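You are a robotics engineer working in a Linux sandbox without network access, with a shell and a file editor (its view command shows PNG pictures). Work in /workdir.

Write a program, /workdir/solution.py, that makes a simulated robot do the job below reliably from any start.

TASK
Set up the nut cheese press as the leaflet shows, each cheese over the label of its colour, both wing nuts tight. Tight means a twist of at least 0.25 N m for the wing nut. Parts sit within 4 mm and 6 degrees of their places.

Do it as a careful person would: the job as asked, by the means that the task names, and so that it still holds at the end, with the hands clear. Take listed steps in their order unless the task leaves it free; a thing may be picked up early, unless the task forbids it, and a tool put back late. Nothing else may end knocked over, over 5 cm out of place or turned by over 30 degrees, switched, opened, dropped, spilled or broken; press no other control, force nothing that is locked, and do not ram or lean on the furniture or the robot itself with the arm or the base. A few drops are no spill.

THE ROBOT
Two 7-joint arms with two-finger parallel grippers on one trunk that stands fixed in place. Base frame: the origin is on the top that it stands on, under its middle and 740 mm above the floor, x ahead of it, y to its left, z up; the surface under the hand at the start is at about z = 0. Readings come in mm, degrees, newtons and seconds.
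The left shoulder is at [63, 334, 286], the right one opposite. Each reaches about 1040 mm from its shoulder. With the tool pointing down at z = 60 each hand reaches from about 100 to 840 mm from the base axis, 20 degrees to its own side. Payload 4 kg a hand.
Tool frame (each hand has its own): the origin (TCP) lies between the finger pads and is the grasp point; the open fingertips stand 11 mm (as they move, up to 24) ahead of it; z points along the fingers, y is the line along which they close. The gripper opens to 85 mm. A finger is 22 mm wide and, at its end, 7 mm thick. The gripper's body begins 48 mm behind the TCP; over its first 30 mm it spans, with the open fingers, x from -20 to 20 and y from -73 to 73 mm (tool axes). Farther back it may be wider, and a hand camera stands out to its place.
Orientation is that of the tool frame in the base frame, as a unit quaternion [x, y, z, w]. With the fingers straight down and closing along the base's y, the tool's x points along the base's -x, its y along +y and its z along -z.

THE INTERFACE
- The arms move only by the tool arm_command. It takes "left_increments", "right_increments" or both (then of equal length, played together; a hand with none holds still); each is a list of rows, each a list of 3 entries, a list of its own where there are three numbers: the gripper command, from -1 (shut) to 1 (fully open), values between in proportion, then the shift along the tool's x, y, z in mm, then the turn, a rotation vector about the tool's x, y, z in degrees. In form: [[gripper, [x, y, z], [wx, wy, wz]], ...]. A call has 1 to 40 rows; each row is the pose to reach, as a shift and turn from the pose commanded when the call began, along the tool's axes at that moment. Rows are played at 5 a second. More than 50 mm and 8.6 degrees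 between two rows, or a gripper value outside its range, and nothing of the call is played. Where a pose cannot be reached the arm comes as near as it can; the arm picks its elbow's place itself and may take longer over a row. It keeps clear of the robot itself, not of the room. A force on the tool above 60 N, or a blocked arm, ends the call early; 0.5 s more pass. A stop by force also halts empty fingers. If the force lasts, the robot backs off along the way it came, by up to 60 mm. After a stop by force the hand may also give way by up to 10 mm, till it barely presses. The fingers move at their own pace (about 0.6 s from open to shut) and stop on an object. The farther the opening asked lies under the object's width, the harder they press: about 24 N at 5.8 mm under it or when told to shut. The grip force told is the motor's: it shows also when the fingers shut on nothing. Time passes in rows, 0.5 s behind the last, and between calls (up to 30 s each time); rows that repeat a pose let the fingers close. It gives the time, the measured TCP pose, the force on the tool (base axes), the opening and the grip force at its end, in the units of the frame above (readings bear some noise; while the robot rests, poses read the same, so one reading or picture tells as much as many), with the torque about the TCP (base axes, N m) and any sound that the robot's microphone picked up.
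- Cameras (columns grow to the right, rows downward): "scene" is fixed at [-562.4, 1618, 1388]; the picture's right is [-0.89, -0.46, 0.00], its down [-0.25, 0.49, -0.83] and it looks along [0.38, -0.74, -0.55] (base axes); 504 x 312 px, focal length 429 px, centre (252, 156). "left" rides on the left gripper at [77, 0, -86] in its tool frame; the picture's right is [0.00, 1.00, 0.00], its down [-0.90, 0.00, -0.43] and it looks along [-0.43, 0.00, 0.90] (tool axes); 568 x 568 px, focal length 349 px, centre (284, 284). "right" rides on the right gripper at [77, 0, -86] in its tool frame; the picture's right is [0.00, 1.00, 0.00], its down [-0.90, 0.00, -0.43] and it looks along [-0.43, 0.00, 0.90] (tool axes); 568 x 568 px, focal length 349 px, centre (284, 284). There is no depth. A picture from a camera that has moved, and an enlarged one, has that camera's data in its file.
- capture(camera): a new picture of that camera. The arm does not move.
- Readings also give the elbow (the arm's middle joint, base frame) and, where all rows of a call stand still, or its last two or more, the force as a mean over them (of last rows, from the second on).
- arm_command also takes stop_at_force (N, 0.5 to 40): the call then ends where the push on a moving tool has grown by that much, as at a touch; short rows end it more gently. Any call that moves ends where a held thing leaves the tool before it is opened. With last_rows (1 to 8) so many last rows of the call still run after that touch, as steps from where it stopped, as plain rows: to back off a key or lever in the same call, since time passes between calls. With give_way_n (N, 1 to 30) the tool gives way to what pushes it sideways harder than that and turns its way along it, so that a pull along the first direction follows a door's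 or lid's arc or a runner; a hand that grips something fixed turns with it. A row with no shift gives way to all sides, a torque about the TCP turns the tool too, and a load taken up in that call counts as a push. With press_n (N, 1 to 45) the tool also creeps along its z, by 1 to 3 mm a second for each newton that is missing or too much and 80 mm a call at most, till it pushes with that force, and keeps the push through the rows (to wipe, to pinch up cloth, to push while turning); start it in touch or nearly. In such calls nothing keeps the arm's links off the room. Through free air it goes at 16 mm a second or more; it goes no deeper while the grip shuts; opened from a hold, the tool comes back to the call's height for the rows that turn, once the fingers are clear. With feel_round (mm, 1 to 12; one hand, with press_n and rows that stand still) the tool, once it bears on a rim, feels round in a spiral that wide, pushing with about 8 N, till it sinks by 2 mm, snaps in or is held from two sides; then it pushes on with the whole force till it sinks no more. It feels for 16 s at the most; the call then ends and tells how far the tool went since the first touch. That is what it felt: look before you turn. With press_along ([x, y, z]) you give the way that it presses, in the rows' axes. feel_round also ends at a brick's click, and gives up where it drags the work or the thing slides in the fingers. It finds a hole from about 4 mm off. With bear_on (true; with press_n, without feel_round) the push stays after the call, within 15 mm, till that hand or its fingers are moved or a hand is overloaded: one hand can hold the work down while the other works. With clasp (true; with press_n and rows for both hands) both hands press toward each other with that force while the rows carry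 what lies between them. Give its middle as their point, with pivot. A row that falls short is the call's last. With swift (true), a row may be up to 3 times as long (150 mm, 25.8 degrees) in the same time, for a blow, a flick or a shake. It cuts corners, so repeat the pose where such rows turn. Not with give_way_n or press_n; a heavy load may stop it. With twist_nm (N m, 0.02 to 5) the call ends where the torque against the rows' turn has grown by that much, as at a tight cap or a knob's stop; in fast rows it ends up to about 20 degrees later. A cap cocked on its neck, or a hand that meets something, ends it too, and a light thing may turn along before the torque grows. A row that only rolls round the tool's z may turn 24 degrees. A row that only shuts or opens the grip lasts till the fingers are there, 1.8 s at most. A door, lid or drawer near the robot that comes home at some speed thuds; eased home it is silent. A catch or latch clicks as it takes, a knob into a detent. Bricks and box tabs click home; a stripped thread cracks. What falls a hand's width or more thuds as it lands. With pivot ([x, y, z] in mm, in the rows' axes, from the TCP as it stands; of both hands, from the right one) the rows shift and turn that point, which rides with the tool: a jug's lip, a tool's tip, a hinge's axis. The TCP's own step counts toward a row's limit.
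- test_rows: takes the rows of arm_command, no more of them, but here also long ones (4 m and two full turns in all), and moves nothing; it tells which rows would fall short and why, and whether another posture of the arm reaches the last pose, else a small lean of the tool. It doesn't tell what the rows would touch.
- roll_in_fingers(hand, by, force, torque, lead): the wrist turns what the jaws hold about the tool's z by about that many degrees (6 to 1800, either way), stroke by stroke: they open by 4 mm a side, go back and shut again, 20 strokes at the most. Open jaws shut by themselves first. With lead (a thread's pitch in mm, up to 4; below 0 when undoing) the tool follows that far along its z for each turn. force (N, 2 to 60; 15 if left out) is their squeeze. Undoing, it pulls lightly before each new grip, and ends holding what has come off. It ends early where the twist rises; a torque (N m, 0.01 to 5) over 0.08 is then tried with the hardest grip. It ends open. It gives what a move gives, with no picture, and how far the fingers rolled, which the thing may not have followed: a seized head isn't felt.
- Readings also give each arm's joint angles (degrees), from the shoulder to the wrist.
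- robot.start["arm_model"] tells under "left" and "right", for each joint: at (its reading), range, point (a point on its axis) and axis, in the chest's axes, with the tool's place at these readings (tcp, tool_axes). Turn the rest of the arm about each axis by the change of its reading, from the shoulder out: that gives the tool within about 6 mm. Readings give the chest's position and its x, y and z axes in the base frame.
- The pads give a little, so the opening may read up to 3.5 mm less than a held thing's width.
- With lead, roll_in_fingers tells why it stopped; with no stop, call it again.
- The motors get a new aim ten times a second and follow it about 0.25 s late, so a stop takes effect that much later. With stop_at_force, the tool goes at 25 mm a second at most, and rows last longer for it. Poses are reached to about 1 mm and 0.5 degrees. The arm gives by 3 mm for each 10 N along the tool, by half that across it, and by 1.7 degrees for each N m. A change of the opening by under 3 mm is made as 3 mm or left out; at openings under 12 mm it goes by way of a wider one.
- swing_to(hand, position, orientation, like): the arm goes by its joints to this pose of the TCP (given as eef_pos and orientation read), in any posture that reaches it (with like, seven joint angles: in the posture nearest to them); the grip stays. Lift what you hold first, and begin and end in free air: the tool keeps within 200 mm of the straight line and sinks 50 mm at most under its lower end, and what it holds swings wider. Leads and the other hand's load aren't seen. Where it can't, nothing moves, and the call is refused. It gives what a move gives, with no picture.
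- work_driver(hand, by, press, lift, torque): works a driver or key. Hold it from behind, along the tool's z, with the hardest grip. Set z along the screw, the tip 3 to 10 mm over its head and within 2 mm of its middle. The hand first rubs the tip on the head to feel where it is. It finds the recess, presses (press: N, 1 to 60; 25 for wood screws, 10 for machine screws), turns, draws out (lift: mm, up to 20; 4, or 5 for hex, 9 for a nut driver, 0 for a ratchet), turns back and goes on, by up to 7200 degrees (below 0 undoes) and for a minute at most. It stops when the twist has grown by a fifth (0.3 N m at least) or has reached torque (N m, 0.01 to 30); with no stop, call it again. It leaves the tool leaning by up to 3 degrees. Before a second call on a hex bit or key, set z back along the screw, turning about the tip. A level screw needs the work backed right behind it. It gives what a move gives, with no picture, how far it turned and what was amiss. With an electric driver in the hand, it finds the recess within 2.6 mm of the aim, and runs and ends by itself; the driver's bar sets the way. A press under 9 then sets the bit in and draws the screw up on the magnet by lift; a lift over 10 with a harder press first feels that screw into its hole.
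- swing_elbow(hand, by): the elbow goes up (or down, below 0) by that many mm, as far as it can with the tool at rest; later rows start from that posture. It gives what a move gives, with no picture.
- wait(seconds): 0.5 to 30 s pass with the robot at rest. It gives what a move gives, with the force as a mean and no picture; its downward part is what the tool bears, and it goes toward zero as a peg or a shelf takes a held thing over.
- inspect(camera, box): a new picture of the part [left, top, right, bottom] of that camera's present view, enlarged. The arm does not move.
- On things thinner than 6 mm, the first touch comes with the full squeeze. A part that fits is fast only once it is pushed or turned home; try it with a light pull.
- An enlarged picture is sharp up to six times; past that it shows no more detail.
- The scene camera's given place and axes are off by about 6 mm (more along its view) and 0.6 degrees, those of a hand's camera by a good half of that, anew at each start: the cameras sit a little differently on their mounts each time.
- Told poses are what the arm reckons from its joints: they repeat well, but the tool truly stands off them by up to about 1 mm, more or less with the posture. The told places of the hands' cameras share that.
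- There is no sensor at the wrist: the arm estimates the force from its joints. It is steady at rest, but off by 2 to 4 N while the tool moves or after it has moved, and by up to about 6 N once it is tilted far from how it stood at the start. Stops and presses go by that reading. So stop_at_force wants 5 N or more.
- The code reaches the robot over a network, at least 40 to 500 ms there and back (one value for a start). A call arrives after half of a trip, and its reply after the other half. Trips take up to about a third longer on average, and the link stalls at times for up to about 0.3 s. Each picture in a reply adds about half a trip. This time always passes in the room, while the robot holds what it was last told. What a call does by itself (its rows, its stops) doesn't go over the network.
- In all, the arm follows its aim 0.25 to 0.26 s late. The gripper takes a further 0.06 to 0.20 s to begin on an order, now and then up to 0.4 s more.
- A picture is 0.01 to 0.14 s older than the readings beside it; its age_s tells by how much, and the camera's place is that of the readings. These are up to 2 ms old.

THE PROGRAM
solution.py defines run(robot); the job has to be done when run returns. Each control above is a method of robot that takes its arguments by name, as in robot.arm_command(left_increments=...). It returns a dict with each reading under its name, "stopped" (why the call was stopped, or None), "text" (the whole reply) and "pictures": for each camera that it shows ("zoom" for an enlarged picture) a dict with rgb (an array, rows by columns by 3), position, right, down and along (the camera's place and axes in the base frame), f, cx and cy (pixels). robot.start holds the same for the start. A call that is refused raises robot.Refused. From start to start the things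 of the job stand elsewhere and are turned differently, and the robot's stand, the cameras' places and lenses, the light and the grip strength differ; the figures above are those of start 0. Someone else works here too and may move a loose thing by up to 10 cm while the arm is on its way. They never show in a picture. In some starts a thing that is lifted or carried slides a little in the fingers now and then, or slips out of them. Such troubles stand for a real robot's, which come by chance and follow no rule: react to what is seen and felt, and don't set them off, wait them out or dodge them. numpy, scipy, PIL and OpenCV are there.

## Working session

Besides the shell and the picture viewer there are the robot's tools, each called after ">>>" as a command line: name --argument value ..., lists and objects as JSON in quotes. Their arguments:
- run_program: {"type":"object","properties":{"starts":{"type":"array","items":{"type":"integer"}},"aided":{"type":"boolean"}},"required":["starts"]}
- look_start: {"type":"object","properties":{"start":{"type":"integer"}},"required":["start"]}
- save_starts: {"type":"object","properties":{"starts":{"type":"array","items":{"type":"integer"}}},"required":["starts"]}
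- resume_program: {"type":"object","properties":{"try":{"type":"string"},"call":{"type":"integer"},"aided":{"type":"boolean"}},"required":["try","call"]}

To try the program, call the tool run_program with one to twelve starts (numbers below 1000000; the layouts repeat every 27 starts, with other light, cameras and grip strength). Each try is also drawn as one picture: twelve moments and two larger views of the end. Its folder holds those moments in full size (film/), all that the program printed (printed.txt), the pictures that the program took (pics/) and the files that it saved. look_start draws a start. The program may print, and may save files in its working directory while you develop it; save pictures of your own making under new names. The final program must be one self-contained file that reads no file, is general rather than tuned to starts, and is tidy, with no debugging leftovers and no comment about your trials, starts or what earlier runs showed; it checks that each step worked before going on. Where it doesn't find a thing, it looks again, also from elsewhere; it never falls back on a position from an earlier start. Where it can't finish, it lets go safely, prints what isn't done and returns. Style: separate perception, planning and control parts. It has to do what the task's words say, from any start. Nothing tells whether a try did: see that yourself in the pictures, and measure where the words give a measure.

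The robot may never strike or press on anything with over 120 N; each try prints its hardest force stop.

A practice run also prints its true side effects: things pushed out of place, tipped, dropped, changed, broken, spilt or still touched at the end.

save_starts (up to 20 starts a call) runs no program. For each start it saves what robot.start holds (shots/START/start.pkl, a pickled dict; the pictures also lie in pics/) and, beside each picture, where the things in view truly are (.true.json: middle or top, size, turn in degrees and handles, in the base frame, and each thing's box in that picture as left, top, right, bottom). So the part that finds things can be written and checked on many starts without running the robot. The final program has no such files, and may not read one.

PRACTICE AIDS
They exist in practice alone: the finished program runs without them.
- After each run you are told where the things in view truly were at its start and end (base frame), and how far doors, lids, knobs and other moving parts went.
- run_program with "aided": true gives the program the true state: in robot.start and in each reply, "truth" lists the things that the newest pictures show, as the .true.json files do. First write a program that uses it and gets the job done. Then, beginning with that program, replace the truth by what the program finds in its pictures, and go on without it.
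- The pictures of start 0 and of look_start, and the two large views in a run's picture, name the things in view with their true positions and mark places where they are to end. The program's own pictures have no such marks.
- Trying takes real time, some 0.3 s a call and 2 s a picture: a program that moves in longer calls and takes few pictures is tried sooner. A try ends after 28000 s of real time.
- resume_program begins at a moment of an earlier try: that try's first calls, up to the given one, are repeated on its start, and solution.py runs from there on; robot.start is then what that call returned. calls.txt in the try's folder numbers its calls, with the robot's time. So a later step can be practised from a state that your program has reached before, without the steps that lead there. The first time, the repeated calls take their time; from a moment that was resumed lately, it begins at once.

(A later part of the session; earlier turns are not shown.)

```bash
cd /workdir; cat dev/src/7_job.py
```

```text
# =========================================================================================== job

class PressMoved(Mishap):
    """The press has to be found anew."""


class GiveUp(Exception):
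    """The job cannot be finished."""


class Seat(collections.namedtuple('Seat', 'base place entry')):
    """Where a part goes: the part that it is aligned with, its place in that part's frame, and how far above
    that place it first meets its guide."""

    @property
    def pose(self):
        return levelled(self.base.pose @ rigid(self.place))


# Stances from which each hand surveys its side of the counter, further ones for what those don't show,
# the areas that it searches, and what it is to find there.
SURVEYS = {'left': [(450, -10, 280, 0, 0, 10), (270, -20, 200, 0, 0, -10), (410, 280, 265, 90, 0, 0),
                    (385, 290, 200, 170, 0, 0), (350, 280, 135, 250, 0, 0)],
           'right': [(420, -340, 265, 70, 0, 0), (420, -360, 265, 170, 0, 0), (380, -330, 195, 270, 0, 0),
                     (340, -320, 135, 200, 0, 0)]}
SECOND_LOOKS = {'left': [(440, 380, 220, 200, 0, 0), (450, 170, 220, 120, 0, 0), (420, -40, 250, 60, 0, 0),
                         (260, 40, 230, 20, 0, 0)],
                'right': [(450, -440, 200, 150, 0, 0), (450, -220, 200, 230, 0, 0), (430, 0, 250, 290, 0, 0),
                          (260, -90, 230, 330, 0, 0)]}
AREAS = {'left': [(170, -180), (560, 480)], 'right': [(170, -570), (600, 200)]}
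PARTS = {'left': [('drip pan', PAN, 1), ('slab', SLAB, 1), ('drain plate', PLATE, 3), ('mould', MOULD, 3)],
         'right': [('bar', BAR, 1), ('plunger', PLUNGER, 3), ('cheese', CHEESE, 3), ('spring', SPRING, 2),
                   ('wing nut', NUT, 2)]}

# Before a part goes on a rod it is held to one side, so that the camera sees the rod's end.
ASIDE = {BAR: (0, 34, 0), SPRING: (-8, 12, -8), NUT: (-8, 14, -8)}
NUT_START, PITCH = 153.7, 1.25
TWIST, PROOF_TWIST = 0.45, 0.35     # N m: to tighten a nut with, and to try it with afterwards


class Job:
    def __init__(self, robot):
        self.left, self.right = Arm(robot, 'left'), Arm(robot, 'right')
        self.scene = Scene()
        self.labels, self.tight = None, []

    @property
    def slab(self):
        return self.scene.press[0]

    # ---- getting about

    def travel(self, arm, goal, opening=None):
        """Take the hand and its load to the goal."""
        other = self.right if arm is self.left else self.left
        if abs(other.pose[1, 3] - goal[1, 3]) < 280 and abs(other.pose[1, 3]) < 370:
            self.park(other)
        if not arm.load:
            arm.unwind()
        opening = arm.opening if opening is None else opening
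        extra = apply(inverse(arm.hold), arm.load.shape.skin) if arm.load else hand_points(round(opening))
        route = plan_route(self.scene.terrain(arm.load), arm.side, arm.aim, goal,
                           np.vstack([hand_points(round(arm.width)), extra]), arm.load is not None)
        stopped = arm.play(route, [arm.opening] * min(2, len(route) - 1) + [opening] * max(1, len(route) - 2))
        if stopped or (arm.load and not arm.holding):
            raise Mishap(stopped or f'the {arm.load.name} slipped out')
        if np.linalg.norm((arm.pose - goal)[:3, 3]) > 12:
            raise Mishap('the arm has fallen short')
        arm.raise_elbow()

    def look_from(self, arm, poses):
        views = []
        for pose in poses:
            self.travel(arm, pose, 85)
            views.append(arm.look())
        return views

    def park(self, arm):
        yaw = np.clip(arm.yaw, 60, 300)
        self.travel(arm, hand_pose((420, 380 * np.sign(SHOULDERS[arm.side][1]), 230, yaw, 0, 0)))

    def arm_for(self, thing):
        """The arm whose side the thing belongs to, unless it lies too far over on the other."""
        on_the_left = any(shape is thing.shape for _, shape, _ in PARTS['left'])
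        return self.left if thing.middle[1] > (-150 if on_the_left else 170) else self.right

    # ---- finding things

    def survey(self):
        """Find all the parts and read the labels."""
        middle_views = []
        for arm, shapes in ((self.left, (PLATE, MOULD)), (self.right, (CHEESE, PLUNGER))):
            arm.raise_elbow()
            area, views = AREAS[arm.side], self.look_from(arm, map(hand_pose, SURVEYS[arm.side]))
            arm.mount = calibrate(views[-4:], shapes, area)
            for view in views:
                view.set_mount(arm.mount)
            middle_views = middle_views or views[:2]
            self.scene.add_tray(views, (370, 300 * np.sign(SHOULDERS[arm.side][1])) + np.array([[-90], [90]]),
                                with_rails=arm is self.right)
            for thorough in (False, True):
                missing = [name for name, shape, count in PARTS[arm.side] if not self.scene.discover(
                    name, shape, count, views + middle_views * (shape is SPRING), area, thorough)]
                if missing and not thorough:
                    views = views[-2:] + self.look_from(arm, map(hand_pose, SECOND_LOOKS[arm.side]))
            if missing:
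                raise GiveUp(f'I cannot find every {missing[0]}')
        self.scene.press = self.scene.all(SLAB)
        self.labels = read_labels(self.slab, middle_views[1:], [])
        if self.labels is None:
            fronts = [hand_pose((*self.slab.middle[:2] - (75, aside), 190, 20, 0, -10)) for aside in (-50, 50)]
            self.labels = read_labels(self.slab, self.look_from(self.left, fronts), self.scene.besides(self.slab))
        log('labels', self.labels, [t.tint for t in self.scene.all(CHEESE)])  #DEV
        if self.labels is None:
            raise GiveUp('I cannot read the labels')

    def outlooks(self, thing):
        """Views in which to search for a thing, each set with the area to search; from near at first, then all over."""
        for height, reach in ((150, 120), (250, 240)):
            arm = self.arm_for(thing)
            poses = viewpoints(self.scene.terrain(), arm.side, thing.middle, thing.middle[2] / 3 + height, arm.yaw)
            if poses:
                yield self.look_from(arm, poses), thing.middle[:2] + np.array([[-reach], [reach]])
        for arm in sorted((self.left, self.right), key=lambda arm: arm is not self.arm_for(thing)):
            for stance in SECOND_LOOKS[arm.side]:
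                poses = viewpoints(self.scene.terrain(), arm.side, stance[:2], stance[2], arm.yaw)
                if poses:
                    yield self.look_from(arm, poses), stance[:2] + np.array([[-160], [160]])

    def relocate(self, thing, seat=None):
        """Look for a thing that is not where it was; tell whether it turns out to sit on the seat."""
        for views, area in self.outlooks(thing):
            if seat and self.scene.sits(thing, seat.pose, views):
                return True
            if self.scene.seek(thing, views, area):
                return False
        raise GiveUp(f'I have lost the {thing.name}')

    def sight_rods(self, arm):
        """Correct the place and the turn of the press from a near view of each rod's end."""
        for end in sorted(apply(self.slab.pose, grid(RODS, [0], [ROD_TOP])), key=lambda end: -end[1]):
            self.travel(arm, hand_pose((*end + 40 * UP, np.clip(arm.yaw, 90, 270), 0, 0)), 85)
            if not self.scene.follow_rod(arm.look()):
                self.relocate(self.slab)

    def sight(self, seat, part, view):
        """Correct the place of the seat from a picture of it; a long part in the hand hides too much for fine work.

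        The part that bears the seat has some play, so the aim is drawn a little toward its due place on the slab.
        """
        if part.shape in ASIDE and self.scene.follow_rod(view):
            return
        slab_seen = self.scene.follow(self.slab, [view], trust=3 * (part.shape in (PAN, BAR)))
        due = seat.pose
        if seat.base is not self.slab and self.scene.follow(seat.base, [view]):
            pull = 0.7 * slab_seen * (due - seat.pose)[:3, 3]
            self.scene.move(self.slab, shifted(self.slab.pose, unit(pull) * min(np.linalg.norm(pull), 0.8)))
        elif not slab_seen:
            raise PressMoved('the press is not where it was')

    # ---- taking and placing

    def take(self, arm, part, grip, destinations):
        """Grasp the part so that it can be let go at one of the destinations; tell whether there is room for that."""
        for _ in range(4):
            terrain = ROOM if part in self.scene.press else self.scene.terrain(part)
            tool = plan_grasp(terrain, arm.side, part, grip, destinations, arm.yaw)
            if tool is None:
                return False
            hold, before = inverse(part.pose) @ tool, part.middle
            self.travel(arm, shifted(tool, max(60, part.shape.radius) * UP), grip.approach)
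            view = arm.look()
            if not self.scene.follow(part, [view]):
                raise (PressMoved if part in self.scene.press else Mishap)(f'the {part.name} is not where it was')
            strays = self.scene.strays(view)
            for stray in strays:
                self.relocate(stray)
            if not strays and np.linalg.norm(part.middle - before) < 3:
                break
        else:
            raise Mishap('things do not stay in their places')
        tool = part.pose @ hold
        gap = (tool - arm.pose)[:3, 3]
        arm.play(arm.line(nudged(arm.aim, gap + 26 * UP, turn_of(tool @ inverse(arm.pose))[2] * UP)))
        gap = (tool - arm.pose)[:3, 3]
        if arm.lower(-gap[2], gap[:2], step=5) and arm.pose[2, 3] > tool[2, 3] + 2:
            raise Mishap(f'the fingers met something at the {part.name}')
        if not arm.close_on(part, grip):
            raise Mishap(f'the fingers missed the {part.name}')
        return True

    def look_at_load(self, arm):
        """See how the load sits in the fingers.  Returns the view."""
        part, view = arm.load, arm.look()
        if not arm.holding:
            raise Mishap(f'the {part.name} slipped out')
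        seen = as_held(part, view, self.scene.besides(part))
        log('held', part.name, seen.fit, arm.pose[:3, :3].T @ (seen.middle - part.middle), turn_of(inverse(part.pose) @ seen.pose), truth_gap(seen))  #DEV
        if seen.fit < 0.3:
            raise Mishap(f'I cannot make out the {part.name} in the fingers')
        part.fit = seen.fit
        if seen.fit > GOOD_FIT:
            part.pose, arm.hold = seen.pose, inverse(seen.pose) @ arm.pose
        return view

    def carry(self, arm, seat):
        """Bring the load upright over its seat, and look at both."""
        part = arm.load
        for _ in range(3 if part.shape in ASIDE else 2):
            destination, yaw = self.release_pose(arm, part, seat), arm.yaw
            if part.shape is NUT:
                yaw = bearing(destination[:3, 3] - SHOULDERS[arm.side]) + 270
            tool = plan_release(self.scene.terrain(part), arm.side, part.shape, arm.grip, destination, arm.hold, yaw)
            if tool is None:
                raise Mishap(f'the {part.name} cannot be set down as it is held')
            above = seat.pose[2, 3] + seat.entry + CLEARANCE - destination[2, 3]
            self.travel(arm, shifted(tool @ rigid(ASIDE.get(part.shape, (0, 0, 0))), above * UP))
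            self.sight(seat, part, self.look_at_load(arm))
            if lean_of(part.pose) < (1.2 if part.shape is BAR else 2.5):
                break

    @staticmethod
    def release_pose(arm, part, seat):
        """Where the part is let go: one that goes into a mould when the fingers are just over the rim, a nut
        turned so that the wrist is free to go on by half a turn."""
        if part.shape is NUT:
            return rigid(seat.pose[:3, 3], (bearing(seat.pose[:3, 3] - SHOULDERS[arm.side]) + 90) * UP)
        if seat.base.shape is MOULD:
            grip = GRIPS[part.shape]
            tips = apply(arm.hold, hand_points(round(grip.width)))[:, 2].min() if arm.load else grip.tips[0]
            return shifted(seat.pose, max(0, seat.entry - tips + 1.5) * UP)
        return seat.pose

    def align(self, arm, seat):
        """Bring the load from over its seat to just above the guide."""
        part = arm.load
        turn = wrapped(bearing(seat.pose[:3, 0]) - bearing(part.pose[:3, 0]), 180) * (part.shape in (PAN, BAR))
        for above in (CLEARANCE, 5)[part.shape not in ASIDE:]:
            arm.play(arm.line(nudged(arm.aim, (seat.pose - part.pose)[:3, 3] + (seat.entry + above) * UP, turn * UP), 20))
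            turn = 0
        log('entry', (seat.pose - part.pose)[:3, 3], wrapped(bearing(seat.pose[:3, 0]) - bearing(part.pose[:3, 0]), 180))  #DEV

    @staticmethod
    def sink(arm, goal, step):
        """Lower the load gently to a pose right under it.  Returns by how much it has stopped short."""
        gap = (goal - arm.load.pose)[:3, 3]
        arm.lower(-gap[2], gap[:2], step)
        log('seat', arm.load.name, (goal - arm.load.pose)[:3, 3], arm.force)  #DEV
        return (arm.load.pose - goal)[2, 3]

    def insert(self, arm, seat, attempt):
        """Lower the load into its guide; tell whether it is in far enough to be let go.

        If it stops short it may have been pushed up in the fingers, so it is looked at and lowered once more.
        """
        part, tolerance = arm.load, min(4, seat.entry / 2.4)

        def is_down():
            return (part.pose - self.release_pose(arm, part, seat))[2, 3] <= tolerance

        def depth():
            return seat.entry - (part.pose - seat.pose)[2, 3]

        for retry in range(2):
            goal = self.release_pose(arm, part, seat)
            self.sink(arm, shifted(goal, -2 * np.allclose(goal, seat.pose) * UP), 5 if seat.entry > 20 else 3)
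            if not is_down() and not retry:
                self.look_at_load(arm)
            if is_down() or depth() < 3:
                break
        if not is_down() and attempt and part.shape is not CHEESE:
            arm.feel_in(10)
        return is_down() or depth() > 12

    def thread_bar(self, arm, seat, attempt):
        """Work the bar down the rods, keeping it level; tell whether it is far enough down to be let go.

        If an end stays on top of its rod, the next attempt is aimed a little to one side, turning about the other.
        """
        bar, goal, reach = arm.load, shifted(seat.pose, (seat.entry - 10) * UP), 3
        for _ in range(4):
            if self.sink(arm, goal, 4) > 4:
                arm.feel_in(8, reach)
            self.look_at_load(arm)
            low, high = sorted(apply(bar.pose, grid(RODS, [0], [0])), key=lambda end: end[2])
            log('ends', low[2], high[2])  #DEV
            if not BAR_SEAT + 4 < high[2] < ROD_TOP - 5:
                break
            arm.play(arm.line(nudged(arm.aim, 0, righting(bar.pose), apply(inverse(arm.hold), BAR.middle))))
            goal, reach = shifted(bar.pose, (BAR_SEAT - 2 - bar.pose[2, 3]) * UP), 1.5
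        if low[2] < ROD_TOP - 5 <= high[2]:
            turn = 0.45 * (attempt + 1) * (-1) ** attempt
            self.scene.move(self.slab, nudged(self.slab.pose, 0, turn * UP, apply(inverse(self.slab.pose), low)))
        return high[2] < ROD_TOP - 12

    def start_nut(self, arm, seat, attempt):
        """Set the nut on its rod and give it half a turn; tell whether the thread has taken."""
        self.sink(arm, shifted(seat.pose, -2 * UP), 3)
        if attempt > 1:
            arm.feel_in(8)
        turns = [nudged(arm.aim, 0, -turn * UP, inverse(arm.hold)[:3, 3]) for turn in np.linspace(7.5, 180, 24)]
        arm.play(turns, press_n=5, twist_nm=TWIST)
        return arm.tug()

    def put(self, arm, seat):
        """Put the load on its seat and let go.  One that does not show plainly in the fingers gets one attempt."""
        part = arm.load
        engage = {BAR: self.thread_bar, NUT: self.start_nut}.get(part.shape, self.insert)
        for attempt in range(4):
            self.carry(arm, seat)
            self.align(arm, seat)
            if engage(arm, seat, attempt):
                return arm.let_go()
            if part.fit < GOOD_FIT:
                break
        raise Mishap(f'the {part.name} does not go on')

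    def set_aside(self, arm, spots=None):
        """Stand the load on one of the spots, or on a free place nearby."""
        part, terrain = arm.load, self.scene.terrain(arm.load)
        for lift, spot in itertools.product((0, 4, 10), spots or free_spots(terrain, part)):
            tool = plan_release(terrain, arm.side, part.shape, arm.grip, shifted(spot, lift * UP), arm.hold, arm.yaw)
            if tool is not None:
                self.travel(arm, shifted(tool, CLEARANCE * UP))
                arm.lower(CLEARANCE + 3)
                return arm.let_go()
        raise Mishap(f'I find no place for the {part.name}')

    def back_off(self, arm):
        """After a mishap: get the hand free and empty."""
        if arm.holding and arm.load not in self.scene.press:
            with contextlib.suppress(Mishap):
                return self.set_aside(arm)
            if arm.holding:
                arm.lower(arm.load.pose[2, 3])
        if arm.load:
            arm.let_go(30)
        else:
            arm.play(arm.line(shifted(arm.aim, 30 * UP), 15))

    def shift_aside(self, part):
        """Move a part to a free place; tell whether the fingers have room for that."""
        arm = self.arm_for(part)
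        try:
            for part.pose, grip, spots in makeshifts(self.scene, arm.side, part):
                if self.take(arm, part, grip, spots):
                    self.look_at_load(arm)
                    self.set_aside(arm, spots)
                    return True
            return False
        except Mishap as mishap:
            self.recover(mishap)
            self.relocate(part)
            return True

    def make_room(self, part, seat):
        """Deal with a part that cannot be taken as it has to be held: if it would be but for its loose
        neighbours, move one of those, and else the part itself."""
        arm, neighbours = self.arm_for(part), self.scene.neighbours(part)
        hemmed_in = not tipped(part) and plan_grasp(self.scene.terrain(part, *neighbours), arm.side, part, GRIPS[part.shape],
                                                    [self.release_pose(arm, part, seat)], arm.yaw) is not None
        if not any(map(self.shift_aside, [*neighbours, part] if hemmed_in else [part, *neighbours])):
            raise Mishap(f'the fingers have no room at the {part.name}')

    def attempt(self, part, seat):
        """One go at getting the part on its seat; tell whether it sits there."""
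        arm = self.arm_for(part)
        if tipped(part) or not self.take(arm, part, GRIPS[part.shape], [self.release_pose(arm, part, seat)]):
            self.make_room(part, seat)
            return False
        self.put(arm, seat)
        return part.shape is NUT or self.scene.sits(part, seat.pose, [arm.look()])

    def install(self, part, seat):
        """Get the part on its seat, whatever befalls it on the way."""
        log('=====', part.name)  #DEV
        for attempt in range(10):
            try:
                if (attempt and self.relocate(part, part.shape is not NUT and seat)) or self.attempt(part, seat):
                    part.pose = part.pose if part.shape is NUT else seat.pose
                    return self.scene.press.append(part)
            except Mishap as mishap:
                self.recover(mishap)
        raise GiveUp(f'the {part.name} will not go into its place')

    def recover(self, mishap):
        print('Trying again:', mishap)
        log('MISHAP', mishap)  #DEV
        for arm in (self.left, self.right):
            if arm.load or arm.pose[2, 3] < 200:
                self.back_off(arm)
        if isinstance(mishap, PressMoved):
            self.relocate(self.slab)

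    def install_each(self, shape, seats):
        """Fill the seats, each with the nearest loose part of the shape.  Returns the parts."""
        for seat in seats:
            loose = [thing for thing in self.scene.all(shape) if thing not in self.scene.press]
            self.install(min(loose, key=lambda thing: np.linalg.norm(thing.middle - seat.pose[:3, 3])), seat)
        return self.scene.press[-len(seats):]

    # ---- the wing nuts

    @staticmethod
    def regrip(arm, nut, turn_back=0, shift=(0, 0, 0)):
        """Open the fingers wider than the wings, turn back, and take hold of the nut again."""
        arm.load = None
        arm.play([arm.aim] + arm.roll(-turn_back, 15, shift), GRIPS[NUT].release)
        arm.raise_elbow()
        if not arm.close_on(nut, GRIPS[NUT]):
            raise Mishap('the fingers missed the wing nut')

    def screw(self, nut, strokes):
        """Turn a nut down by so many half turns at the most; tell whether it has come tight.

        A hand that is off the rod's axis is dragged across by twice that much in a half turn, which shows
        how to centre it for the next.  A rise of the twist counts only if a slow turn in a fresh grip meets it too.
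        """
        arm, drag, tight = self.right, np.zeros(3), False
        nut.pose = levelled(nut.pose)
        if not self.take(arm, nut, GRIPS[NUT], [nut.pose]):
            raise Mishap('the wing nut is out of reach')
        for _ in range(strokes):
            if wrist_turn(arm.aim, arm.side) < 150:
                self.regrip(arm, nut, 180, drag * (0.4, 0.4, 0))
            start, near_seat = arm.pose, nut.pose[2, 3] < NUT_START - 5
            by = min(180, wrist_turn(arm.aim, arm.side) - 90)
            log('nut', nut.pose[:3, 3], bearing(nut.pose[:3, 0]), drag)  #DEV
            resisted = arm.play(arm.roll(by, 7.5 if near_seat else 15, sink=PITCH * by / 360), twist_nm=TWIST)
            drag = (arm.pose - start)[:3, 3] * (by > 150 and not resisted)
            if resisted:
                self.regrip(arm, nut)
                tight = 'torque' in (arm.play(arm.roll(15, 1.5), twist_nm=PROOF_TWIST) or '')
                if tight:
                    break
        arm.let_go()
        if tight and nut.pose[2, 3] > NUT_START - 3:
            raise Mishap('the wing nut sticks before it is down')
        return tight

    def tighten(self, nuts):
        """Turn the nuts down by turns, so that the bar stays level, till both are tight."""
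        for strokes, nut in itertools.product((10, 8, 8, 8, 8), nuts):
            try:
                if nut not in self.tight and self.screw(nut, strokes):
                    self.tight.append(nut)
            except Mishap as mishap:
                self.recover(mishap)
        if len(self.tight) < len(nuts):
            raise GiveUp('a wing nut does not come tight')

    # ---- the leaflet's steps

    def assemble(self):
        self.survey()
        slab, cheeses = self.slab, matched(self.scene.all(CHEESE), self.labels)
        pan, = self.install_each(PAN, [Seat(slab, (0, 0, 19), 4.2)])
        plates = self.install_each(PLATE, [Seat(pan, (x, 0, 4.3), 3.3) for x in SLOTS])
        moulds = self.install_each(MOULD, [Seat(plate, (0, 0, 8), 6) for plate in plates])
        for cheese, mould in zip(cheeses, moulds):
            self.install(cheese, Seat(mould, (0, 0, 6), 42))
        self.install_each(PLUNGER, [Seat(mould, (0, 0, 30), 18) for mould in moulds])
        self.sight_rods(self.right)
        self.install_each(BAR, [Seat(slab, (0, 0, BAR_SEAT), ROD_TOP - BAR_SEAT)])
        self.install_each(SPRING, [Seat(slab, (x, 0, 117), ROD_TOP - 117) for x in RODS])
        nuts = self.install_each(NUT, [Seat(slab, (x, 0, NUT_START), ROD_TOP - NUT_START) for x in RODS])
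        self.tighten(nuts[::-1])

    def stand_clear(self):
        """Empty both hands, and then take them away from the work."""
        loaded = [arm for arm in (self.left, self.right) if arm.load]
        for step, arms in ((self.back_off, loaded), (self.park, (self.left, self.right))):
            for arm in arms:
                with contextlib.suppress(Mishap):
                    step(arm)

    def undone(self):
        loose = [thing.name for thing in self.scene.besides(*self.scene.press)] if self.labels is not None else ['all']
        return f'parts not in place: {", ".join(loose) or "none"}; wing nuts not tight: {2 - len(self.tight)}'


def run(robot):
    job = Job(robot)
    try:
        job.assemble()
    except (GiveUp, Mishap) as reason:
        print(f'Not done, as {reason} ({job.undone()})')
    else:
        print('The press is set up, with both wing nuts tight.')
    job.stand_clear()
```

```bash
cd /workdir; cat dev/src/1_geometry.py dev/src/5_planning.py
```

```text
"""Set up the nut cheese press.

The parts go on in the leaflet's order: drip pan, drain plates, moulds, cheeses (each over its label),
plungers, bar, springs and wing nuts.  The program has five sections:

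  shapes      the geometry of the parts and of the hand
  perception  finds the parts by fitting their edges to the hand cameras' pictures
  planning    chooses grasps and paths on a height map of what has been found
  control     moves the arms, with guarded approaches
  job         the steps of the leaflet, each checked before the next begins

Lengths are in mm, angles in degrees, poses are 4 x 4 matrices in the base frame.
"""
import collections
import contextlib
import functools
import itertools

import cv2
import numpy as np
from scipy.linalg import block_diag
from scipy.optimize import linear_sum_assignment
from scipy.spatial import cKDTree
from scipy.spatial.transform import Rotation

UP = np.array([0.0, 0.0, 1.0])


def rigid(position=(0, 0, 0), turn=(0, 0, 0)):
    """The pose with this position and rotation vector."""
    pose = np.eye(4)
    pose[:3, :3] = cv2.Rodrigues(np.radians(np.asarray(turn, float)))[0]
    pose[:3, 3] = position
    return pose


def inverse(pose):
    return np.linalg.inv(pose)


def apply(pose, points):
    return np.asarray(points, float) @ pose[:3, :3].T + pose[:3, 3]


def turn_of(pose):
    return Rotation.from_matrix(pose[:3, :3]).as_rotvec(degrees=True)


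def shifted(pose, by):
    return rigid(by) @ pose


def nudged(pose, by, turn, about=(0, 0, 0)):
    """The pose shifted, and turned in the base frame about one of its own points."""
    pivot = apply(pose, about)
    return rigid(pivot + by, turn) @ rigid(-pivot) @ pose


def bearing(vector):
    return np.degrees(np.arctan2(vector[1], vector[0]))


def levelled(pose):
    """The pose set upright, with the same place and bearing."""
    return rigid(pose[:3, 3], bearing(pose[:3, 0]) * UP)


def wrapped(angle, period=360):
    return (angle + period / 2) % period - period / 2


def lean_of(pose):
    """The angle between the pose's z axis and the vertical."""
    return np.degrees(np.arccos(np.clip(pose[2, 2], -1, 1)))


def righting(pose):
    """The shortest turn that sets the pose upright."""
    return unit(np.cross(pose[:3, 2], UP)) * lean_of(pose)


def unit(vectors):
    return vectors / (np.linalg.norm(vectors, axis=-1, keepdims=True) + 1e-12)


def grid(*axes):
    return np.stack(np.meshgrid(*axes, indexing='ij'), -1).reshape(-1, len(axes))


def spread(reach, step):
    """Evenly spaced values from -reach to reach, zero among them."""
    count = int(np.ceil(reach / step - 1e-9))
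    return np.linspace(-reach, reach, 2 * count + 1)




# ====================================================================================== planning

SHOULDERS = {'left': np.array([60.0, 330.0, 286.0]), 'right': np.array([60.0, -330.0, 286.0])}
UPPER_ARM, FOREARM, WRIST = 420.0, 314.0, 309.5
DOWNWARD = rigid(turn=(0, 180, 0))
CLEARANCE = 17.0
MARGINS = (1.5, 4.5, 7.5, 13.5)

# How a part is held: its width there; the openings to come down with, to let go with and to ask for when squeezing;
# and, best first, the heights of the fingertips on it and the tool's offsets along it, pitches, rolls and depths.
# `spin` turns the hold round the part's axis, and `ease` is the lean from which the part still falls upright.
Grip = collections.namedtuple('Grip', 'width approach release squeeze tips offsets pitches rolls depths spin ease',
                              defaults=[(0,), (0,), (0,), (0,), 0, 0])
PITCHES = (0, 6, -6, 12, -12, 18)
GRIPS = {
    PAN: Grip(76, 85, 85, 69, (5.5, 10), (0, 12, -12), PITCHES[:3]),
    PLATE: Grip(44.6, 56, 50, 40, (8.6,)),
    MOULD: Grip(53, 66, 60, 48, (20, 28), pitches=PITCHES),
    CHEESE: Grip(43.5, 58, 50, 40.3, (7.5, 12), pitches=PITCHES),
    PLUNGER: Grip(22, 36, 32, 17.5, (15.5, 20.5), pitches=PITCHES),
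    BAR: Grip(32, 50, 44, 0, (2.5, 7), (-34, -24, 0)),      # off its middle, so that the camera sees a hole
    SPRING: Grip(16.4, 30, 26, 12.5, (6, 14), pitches=PITCHES[:5]),
    NUT: Grip(17.6, 34, 52, 0, (2.2,)),
}
# A part that has tipped over is taken across its widest place and at a slant, so that the wrist can stand it up.
SLANTS = tuple(sign * pitch for pitch in range(45, 136, 9) for sign in (1, -1))
TIPPED_GRIPS = {
    PLATE: Grip(54, 66, 66, 49, (-6,), pitches=SLANTS, depths=(6, 2), ease=60),
    MOULD: Grip(53, 68, 66, 48, (14,), pitches=SLANTS, depths=(6,), ease=33),
    CHEESE: Grip(43.5, 58, 56, 40.3, (3,), pitches=SLANTS, depths=(6,), ease=42),
    PLUNGER: Grip(45, 60, 58, 40, (-4,), pitches=SLANTS, depths=(5,), ease=42),
    SPRING: Grip(16.4, 32, 26, 12.5, (5,), pitches=SLANTS, depths=(5, 2, -1), ease=15),
    NUT: Grip(41.5, 54, 54, 36, (7,), pitches=SLANTS, depths=(8, 6, 4, 1), spin=90, ease=30),
}
# One that lies alongside something is taken by its ends.
END_GRIPS = {
    MOULD: Grip(47.5, 60, 58, 43, (24,), (0, 8, -8), rolls=(90,), depths=(5, 1)),
    CHEESE: Grip(24, 38, 36, 21, (12,), (0, 8, -8), rolls=(90,), depths=(5, 1)),
    PLUNGER: Grip(39.6, 52, 50, 35, (20,), (0, 8, -8), rolls=(90,), depths=(5, 1)),
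    SPRING: Grip(29, 41, 39, 26, (14.7,), (0, 5, -5, 9, -9), rolls=(90,), depths=(5, 1, -3)),
    NUT: Grip(17.2, 32, 32, 13, (8.6,), (0, 4, -4), rolls=(90,), depths=(6, 3)),
}


def cramped_grip(shape):
    """How to take an upright part that has little room round it."""
    if shape is PLATE:
        return Grip(54, 63, 63, 49, (2, 4), rolls=(0, 12, -12))
    grip = GRIPS[shape]
    opening = min(85, grip.width + 9)
    return grip._replace(approach=opening, release=opening, rolls=(0, 12, -12),
                         tips=(*grip.tips, shape.height - 5), pitches=(0, 12, -12, 24, -24))


def hand_pose(stance):
    """The tool's pose for a stance: x, y, z, yaw, and the lean as a turn about x and y."""
    return rigid(stance[:3], (*stance[4:], 0)) @ rigid(turn=stance[3] * UP) @ DOWNWARD


def wrist_from_shoulder(pose, side):
    return pose[:3, 3] - WRIST * pose[:3, 2] - SHOULDERS[side]


def stance_of(pose, side):
    """The stance for a pose, its yaw counted within the one turn that the last joint can make."""
    lean = unit(np.cross(pose[:3, 2], UP)) * (180 - lean_of(pose))
    yaw = bearing((rigid(turn=-lean) @ pose @ DOWNWARD)[:3, 0])
    azimuth = bearing(wrist_from_shoulder(pose, side))
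    return np.array([*pose[:3, 3], azimuth + (yaw - azimuth) % 360, *lean[:2]])


def wrist_turn(pose, side):
    """The tool's yaw as the last joint sees it, from 0 to 360."""
    return stance_of(pose, side)[3] - bearing(wrist_from_shoulder(pose, side))


def within_reach(pose, side, spare=0):
    """Whether the arm reaches the pose with its elbow up and in front, its wrist bent downward (else it may
    flip over), and the wrist's joints well within range."""
    wrist = wrist_from_shoulder(pose, side)
    distance = np.linalg.norm(wrist)
    if not 260 + spare < distance < 715 - spare:
        return False
    elevation = (np.arcsin(wrist[2] / distance)
                 + np.arccos((UPPER_ARM ** 2 + distance ** 2 - FOREARM ** 2) / (2 * UPPER_ARM * distance)))
    elbow = UPPER_ARM * np.array([*np.cos(elevation) * unit(wrist[:2]), np.sin(elevation)])
    forearm = unit(wrist - elbow)
    bend = np.cross(unit(np.cross(UP, wrist)), forearm) @ pose[:3, 2]
    x, y, z = forearm @ pose[:3, :3]
    return (np.degrees(elevation) < 92 - spare and bend > 0.19 and np.degrees(np.arccos(z)) < 114 - spare
            and max(abs(bearing((x, y))), abs(wrist_turn(pose, side) - 180)) < 165 - 2 * spare)


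def swivel_of(elbow, pose, side):
    """The angle by which the elbow stands out of the upright plane through shoulder and wrist."""
    axis = unit(wrist_from_shoulder(pose, side))
    across = unit(np.cross(UP, axis))
    elbow = elbow - SHOULDERS[side]
    return bearing((elbow @ np.cross(axis, across), elbow @ across))


@functools.lru_cache(maxsize=None)
def hand_points(opening):
    """The points of the hand's skin that can meet something from above."""
    points = hand_shape(opening).skin
    points = points[np.argsort(-points[:, 2])]
    _, lowest = np.unique(np.round(points / (3, 3, 12)), axis=0, return_index=True)
    return points[lowest]


def crowding(terrain, points):
    """A cost for coming straight down to the points: it grows as they near things, and is endless at a touch."""
    if terrain.rise(points, MARGINS[0]) > 0.5:
        return np.inf
    return sum(weight * np.clip(terrain.rise(points, margin), 0, 25)
               for margin, weight in zip(MARGINS[1:], (1.5, 0.6, 0.2)))


def holds(grip):
    """The ways to hold a part, as poses of the tool in the part's frame, each with its cost."""
    choices = grid(grip.tips, grip.offsets, grip.pitches, grip.rolls, grip.depths)
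    costs = np.abs(np.abs(choices) - np.abs(choices[0])) @ (0.5, 0.5, 0.15, 1, 2)
    for (tips, offset, pitch, roll, depth), cost in zip(choices, costs):
        place = rigid((offset, 0, tips + 11 * np.sin(np.radians(abs(pitch)))), (roll, pitch, 0))
        yield rigid(turn=grip.spin * UP) @ place @ DOWNWARD @ rigid((depth - fingertip(grip.width)) * UP), cost


def options(terrain, side, pose, hold, openings, spin):
    """The tool poses that give this hold on a part at this pose, at each step of `spin` round its axis,
    as (cost, yaw, tool pose)."""
    points = np.vstack([hand_points(round(opening)) for opening in openings])
    tools = [pose @ rigid(turn=turn * UP) @ hold for turn in np.arange(0, 360, spin)]
    found = [(crowding(terrain, apply(tool, points)) + 0.1 * (180 - lean_of(tool)), stance_of(tool, side)[3], tool)
             for tool in tools
             if lean_of(tool) > 115 and within_reach(tool, side, 6) and within_reach(shifted(tool, 70 * UP), side, 6)]
    return [option for option in found if option[0] < np.inf]


def release_options(terrain, side, shape, grip, destination, hold):
    """As `options`, for letting go; it counts against a pose if the hand can come to it only from high above."""
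    def climb(tool):
        points = apply(tool, hand_points(round(grip.width))) + 20 * UP
        return min(max(0, *(terrain.rise(points + (way * x, 0, 0), 4.5) for x in (20, 40, 60))) for way in (1, -1))

    if shape is NUT and destination[2, 3] > BAR_SEAT:
        terrain = ROOM
    if grip.ease:
        lean = rigid(turn=unit(np.cross(UP, hold[:3, 2])) * np.clip(160 - lean_of(hold), 0, grip.ease))
        hold = shifted(lean, -apply(lean, shape.skin)[:, 2].min() * UP) @ hold
    spin = 15 if grip.ease else shape.symmetry or 15
    return [(cost + 0.15 * climb(tool), yaw, tool)
            for cost, yaw, tool in options(terrain, side, destination, hold, (grip.width, grip.release), spin)]


def plan_grasp(terrain, side, part, grip, destinations, yaw):
    """The tool pose at which to take the part so that it can be let go at one of the destinations, or None."""
    best, spin = (np.inf, None), 15 if tipped(part) else part.shape.symmetry or 15
    for hold, effort in sorted(holds(grip), key=lambda option: option[1]):
        if effort >= best[0]:
            break
        grasps = options(terrain, side, part.pose, hold, (grip.width, grip.approach), spin)
        releases = (release_options(terrain, side, part.shape, grip, destination, hold) for destination in destinations)
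        for release_cost, release_yaw, _ in grasps and next(filter(None, releases), []):
            for cost, grasp_yaw, tool in grasps:
                total = effort + cost + release_cost + 0.02 * (abs(grasp_yaw - yaw) + abs(release_yaw - grasp_yaw))
                if total < best[0]:
                    best = total, tool
    log('grasp', part.name, best[0], best[1] is not None and stance_of(best[1], side))  #DEV
    return best[1]


def plan_release(terrain, side, shape, grip, destination, hold, yaw):
    """The tool pose at which to let go of a part that is held in this way; None if there is none."""
    return min(release_options(terrain, side, shape, grip, destination, hold),
               key=lambda option: option[0] + 0.02 * abs(option[1] - yaw), default=[None])[-1]


def free_spots(terrain, part, apart=35):
    """Some upright poses for the part on level places with room round them, the roomy and near ones first."""
    places = sorted(grid(np.arange(210, 500, 12), np.arange(-500, 420, 12)),
                    key=lambda place: np.linalg.norm(place - part.middle[:2]))
    outline, spots = apply(rigid(turn=90 * UP), part.shape.skin) * (1, 1, 0), []
    for margin, place in itertools.product((30, 13.5), places):
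        points = outline + (*place, 0)
        floor = terrain.heights[terrain.cells(points)].min()
        if (len(spots) < 10 and floor <= TRAY_FLOOR and terrain.rise(points, margin) < floor + 0.5
                and all(np.linalg.norm(place - spot[:2, 3]) > apart for spot in spots)):
            spots.append(rigid((*place, floor), 90 * UP))
    return spots


def makeshifts(scene, side, part):
    """Yield ways to move a part to a free place, the best first: its pose, a grip, and the poses to leave it in.

    One that has tipped over is stood up, on either end if they are alike.  Where the wrist cannot do that,
    it is first laid down in a direction in which it can.
    """
    shape, pose, terrain = part.shape, part.pose, scene.terrain(part)
    spots = free_spots(scene.terrain(), part, 70 if tipped(part) else 35)
    if not tipped(part):
        yield pose, GRIPS[shape], spots
        yield pose, cramped_grip(shape), spots
    elif shape in TIPPED_GRIPS:
        grip = TIPPED_GRIPS[shape]
        if shape in (MOULD, CHEESE, SPRING):
            yield pose @ rigid(2 * shape.middle, (180, 0, 0)), grip, spots
        yield pose, grip, spots
        lies = [spot @ rigid(turn=yaw * UP) @ shape.rests[1] for spot in spots for yaw in range(0, 360, 30)]
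        handy = (lie for lie in lies if plan_grasp(terrain, side, Thing('', shape, lie), grip, spots, 180) is not None)
        handy = list(itertools.islice(handy, 15))
        yield pose, grip._replace(ease=0), handy
        if shape in END_GRIPS:
            yield pose, END_GRIPS[shape], handy + lies


def between(corners, shift, turn, ease=0):
    """Stances along the corners, at most `shift` and `turn` apart; with `ease` closer at the bends and ends."""
    corners = np.array(corners)
    steps = np.diff(corners, axis=0)
    turn /= 1 + np.abs(corners[:, 4:]).max() / 200
    lengths = np.maximum(np.linalg.norm(steps[:, :3], axis=1) / shift, np.linalg.norm(steps[:, 3:], axis=1) / turn)
    bends = np.linalg.norm(np.diff(np.pad(unit(steps[:, :3]), ((1, 1), (0, 0))), axis=0), axis=1)
    marks = np.concatenate([[0], np.cumsum(lengths + ease * (bends[:-1] + bends[1:]) / 2)])
    places = np.linspace(0, marks[-1], max(1, int(np.ceil(marks[-1]))) + 1)[1:]
    return np.column_stack([np.interp(places, marks, values) for values in corners.T])


def clear_heights(terrain, stances, points, lowest, narrows):
    """Heights at which the points pass over the terrain at each of the stances, with one hump at the most.

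    The margin at the sides shrinks toward both ends, over as many stances as `narrows` says.
    """
    index = np.arange(len(stances))
    margins = np.array(MARGINS)[np.digitize(np.minimum(index, index[::-1]), (1, 2, narrows))]
    heights = [stance[2] + CLEARANCE + terrain.rise(apply(hand_pose(stance), points), margin)
               for stance, margin in zip(stances, margins)]
    heights = np.maximum(heights, lowest)
    heights[[0, -1]] = np.maximum(heights, stances[:, 2])[[0, -1]]
    heights = (heights - 25 * np.maximum(np.abs(index - index[:, None]) - 1, 0)).max(1)
    return np.minimum(np.maximum.accumulate(heights), np.maximum.accumulate(heights[::-1])[::-1])


def detours(first, last):
    """Corners of ways from one stance to another: the straight one, and those by a lane nearer or farther out,
    on which the hand has done its turning when it leaves the lane."""
    yield np.array([first, last])
    if np.linalg.norm((last - first)[:2]) > 100:
        for x, *parts in grid(np.arange(200, 490, 40), (0, 0.25, 0.5), (0.55, 0.8, 1)):
            plan = np.array([first[:2], *[(x, first[1] + part * (last - first)[1]) for part in parts], last[:2]])
            done = np.concatenate([[0], np.cumsum(np.linalg.norm(np.diff(plan, axis=0), axis=1))])
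            yield np.hstack([plan, first[2:] + np.outer(np.minimum(done / done[2], 1), (last - first)[2:])])


def plan_route(terrain, side, start, goal, points, loaded):
    """Tool poses from start to goal, round or over what is in the way.  A load is kept low, in case it should fall.

    `points` are those of the hand and its load, in the tool frame.
    """
    first, last = stance_of(start, side), stance_of(goal, side)
    lowest = (min if loaded else max)(first[2], last[2])
    least, route, pace = np.inf, [], 45
    ways = list(detours(first, last)) if np.linalg.norm((last - first)[[0, 1, 3, 4, 5]]) > 5 else []
    for narrows, risk, step in ((3, 0, 45), (9, 100, 28))[:1 + loaded]:
        for corners in ways:
            cost = risk + np.linalg.norm(np.diff(corners[:, :2], axis=0), axis=1).sum()
            if cost + 20 > least:
                continue
            stances = np.vstack([first, between(corners * (1, 1, 0, 1, 1, 1), 12, 5)])
            stances[1:, 2], stances[-1, 2] = lowest, last[2]
            stances[:, 2] = clear_heights(terrain, stances, points, lowest, narrows)
            cost += 2 * (stances[:, 2].max() - lowest) + 0.2 * loaded * (stances[:, 2] - lowest).sum()
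            if cost + 20 < least:
                cost += 300 * sum(not within_reach(hand_pose(stance), side) for stance in stances[::2])
            if cost + 20 < least:
                least, route, pace = cost, stances, step
    path = [first]
    for stance in (*route, last):
        if np.abs(stance - path[-1]).max() > 0.1 or (stance is last and len(path) == 1):
            path += list(between([path[-1], stance], 15, 8))
    return [hand_pose(stance) for stance in between(path, pace, 8, ease=0.7)]


def viewpoints(terrain, side, point, height, yaw):
    """Two tool poses from which the camera looks down on the point from different sides."""
    poses = [hand_pose([*point[:2] - 25 * np.array([np.cos(np.radians(turn)), np.sin(np.radians(turn))]),
                        height, turn, 0, lean])
             for lean in (0, 12, -12) for turn in range(0, 360, 30)]
    poses = [shifted(pose, max(0, 20 + terrain.rise(apply(pose, hand_points(85)), 13.5)) * UP) for pose in poses]
    poses = [pose for pose in poses if within_reach(pose, side, 3)]
    chosen = []
    for away in (0, 120)[:len(poses)]:
        chosen.append(min(poses, key=lambda pose: abs(abs(stance_of(pose, side)[3] - yaw) - away)
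                          - 2 * lean_of(pose) + pose[2, 3]))
        yaw = stance_of(chosen[-1], side)[3]
    return chosen
```

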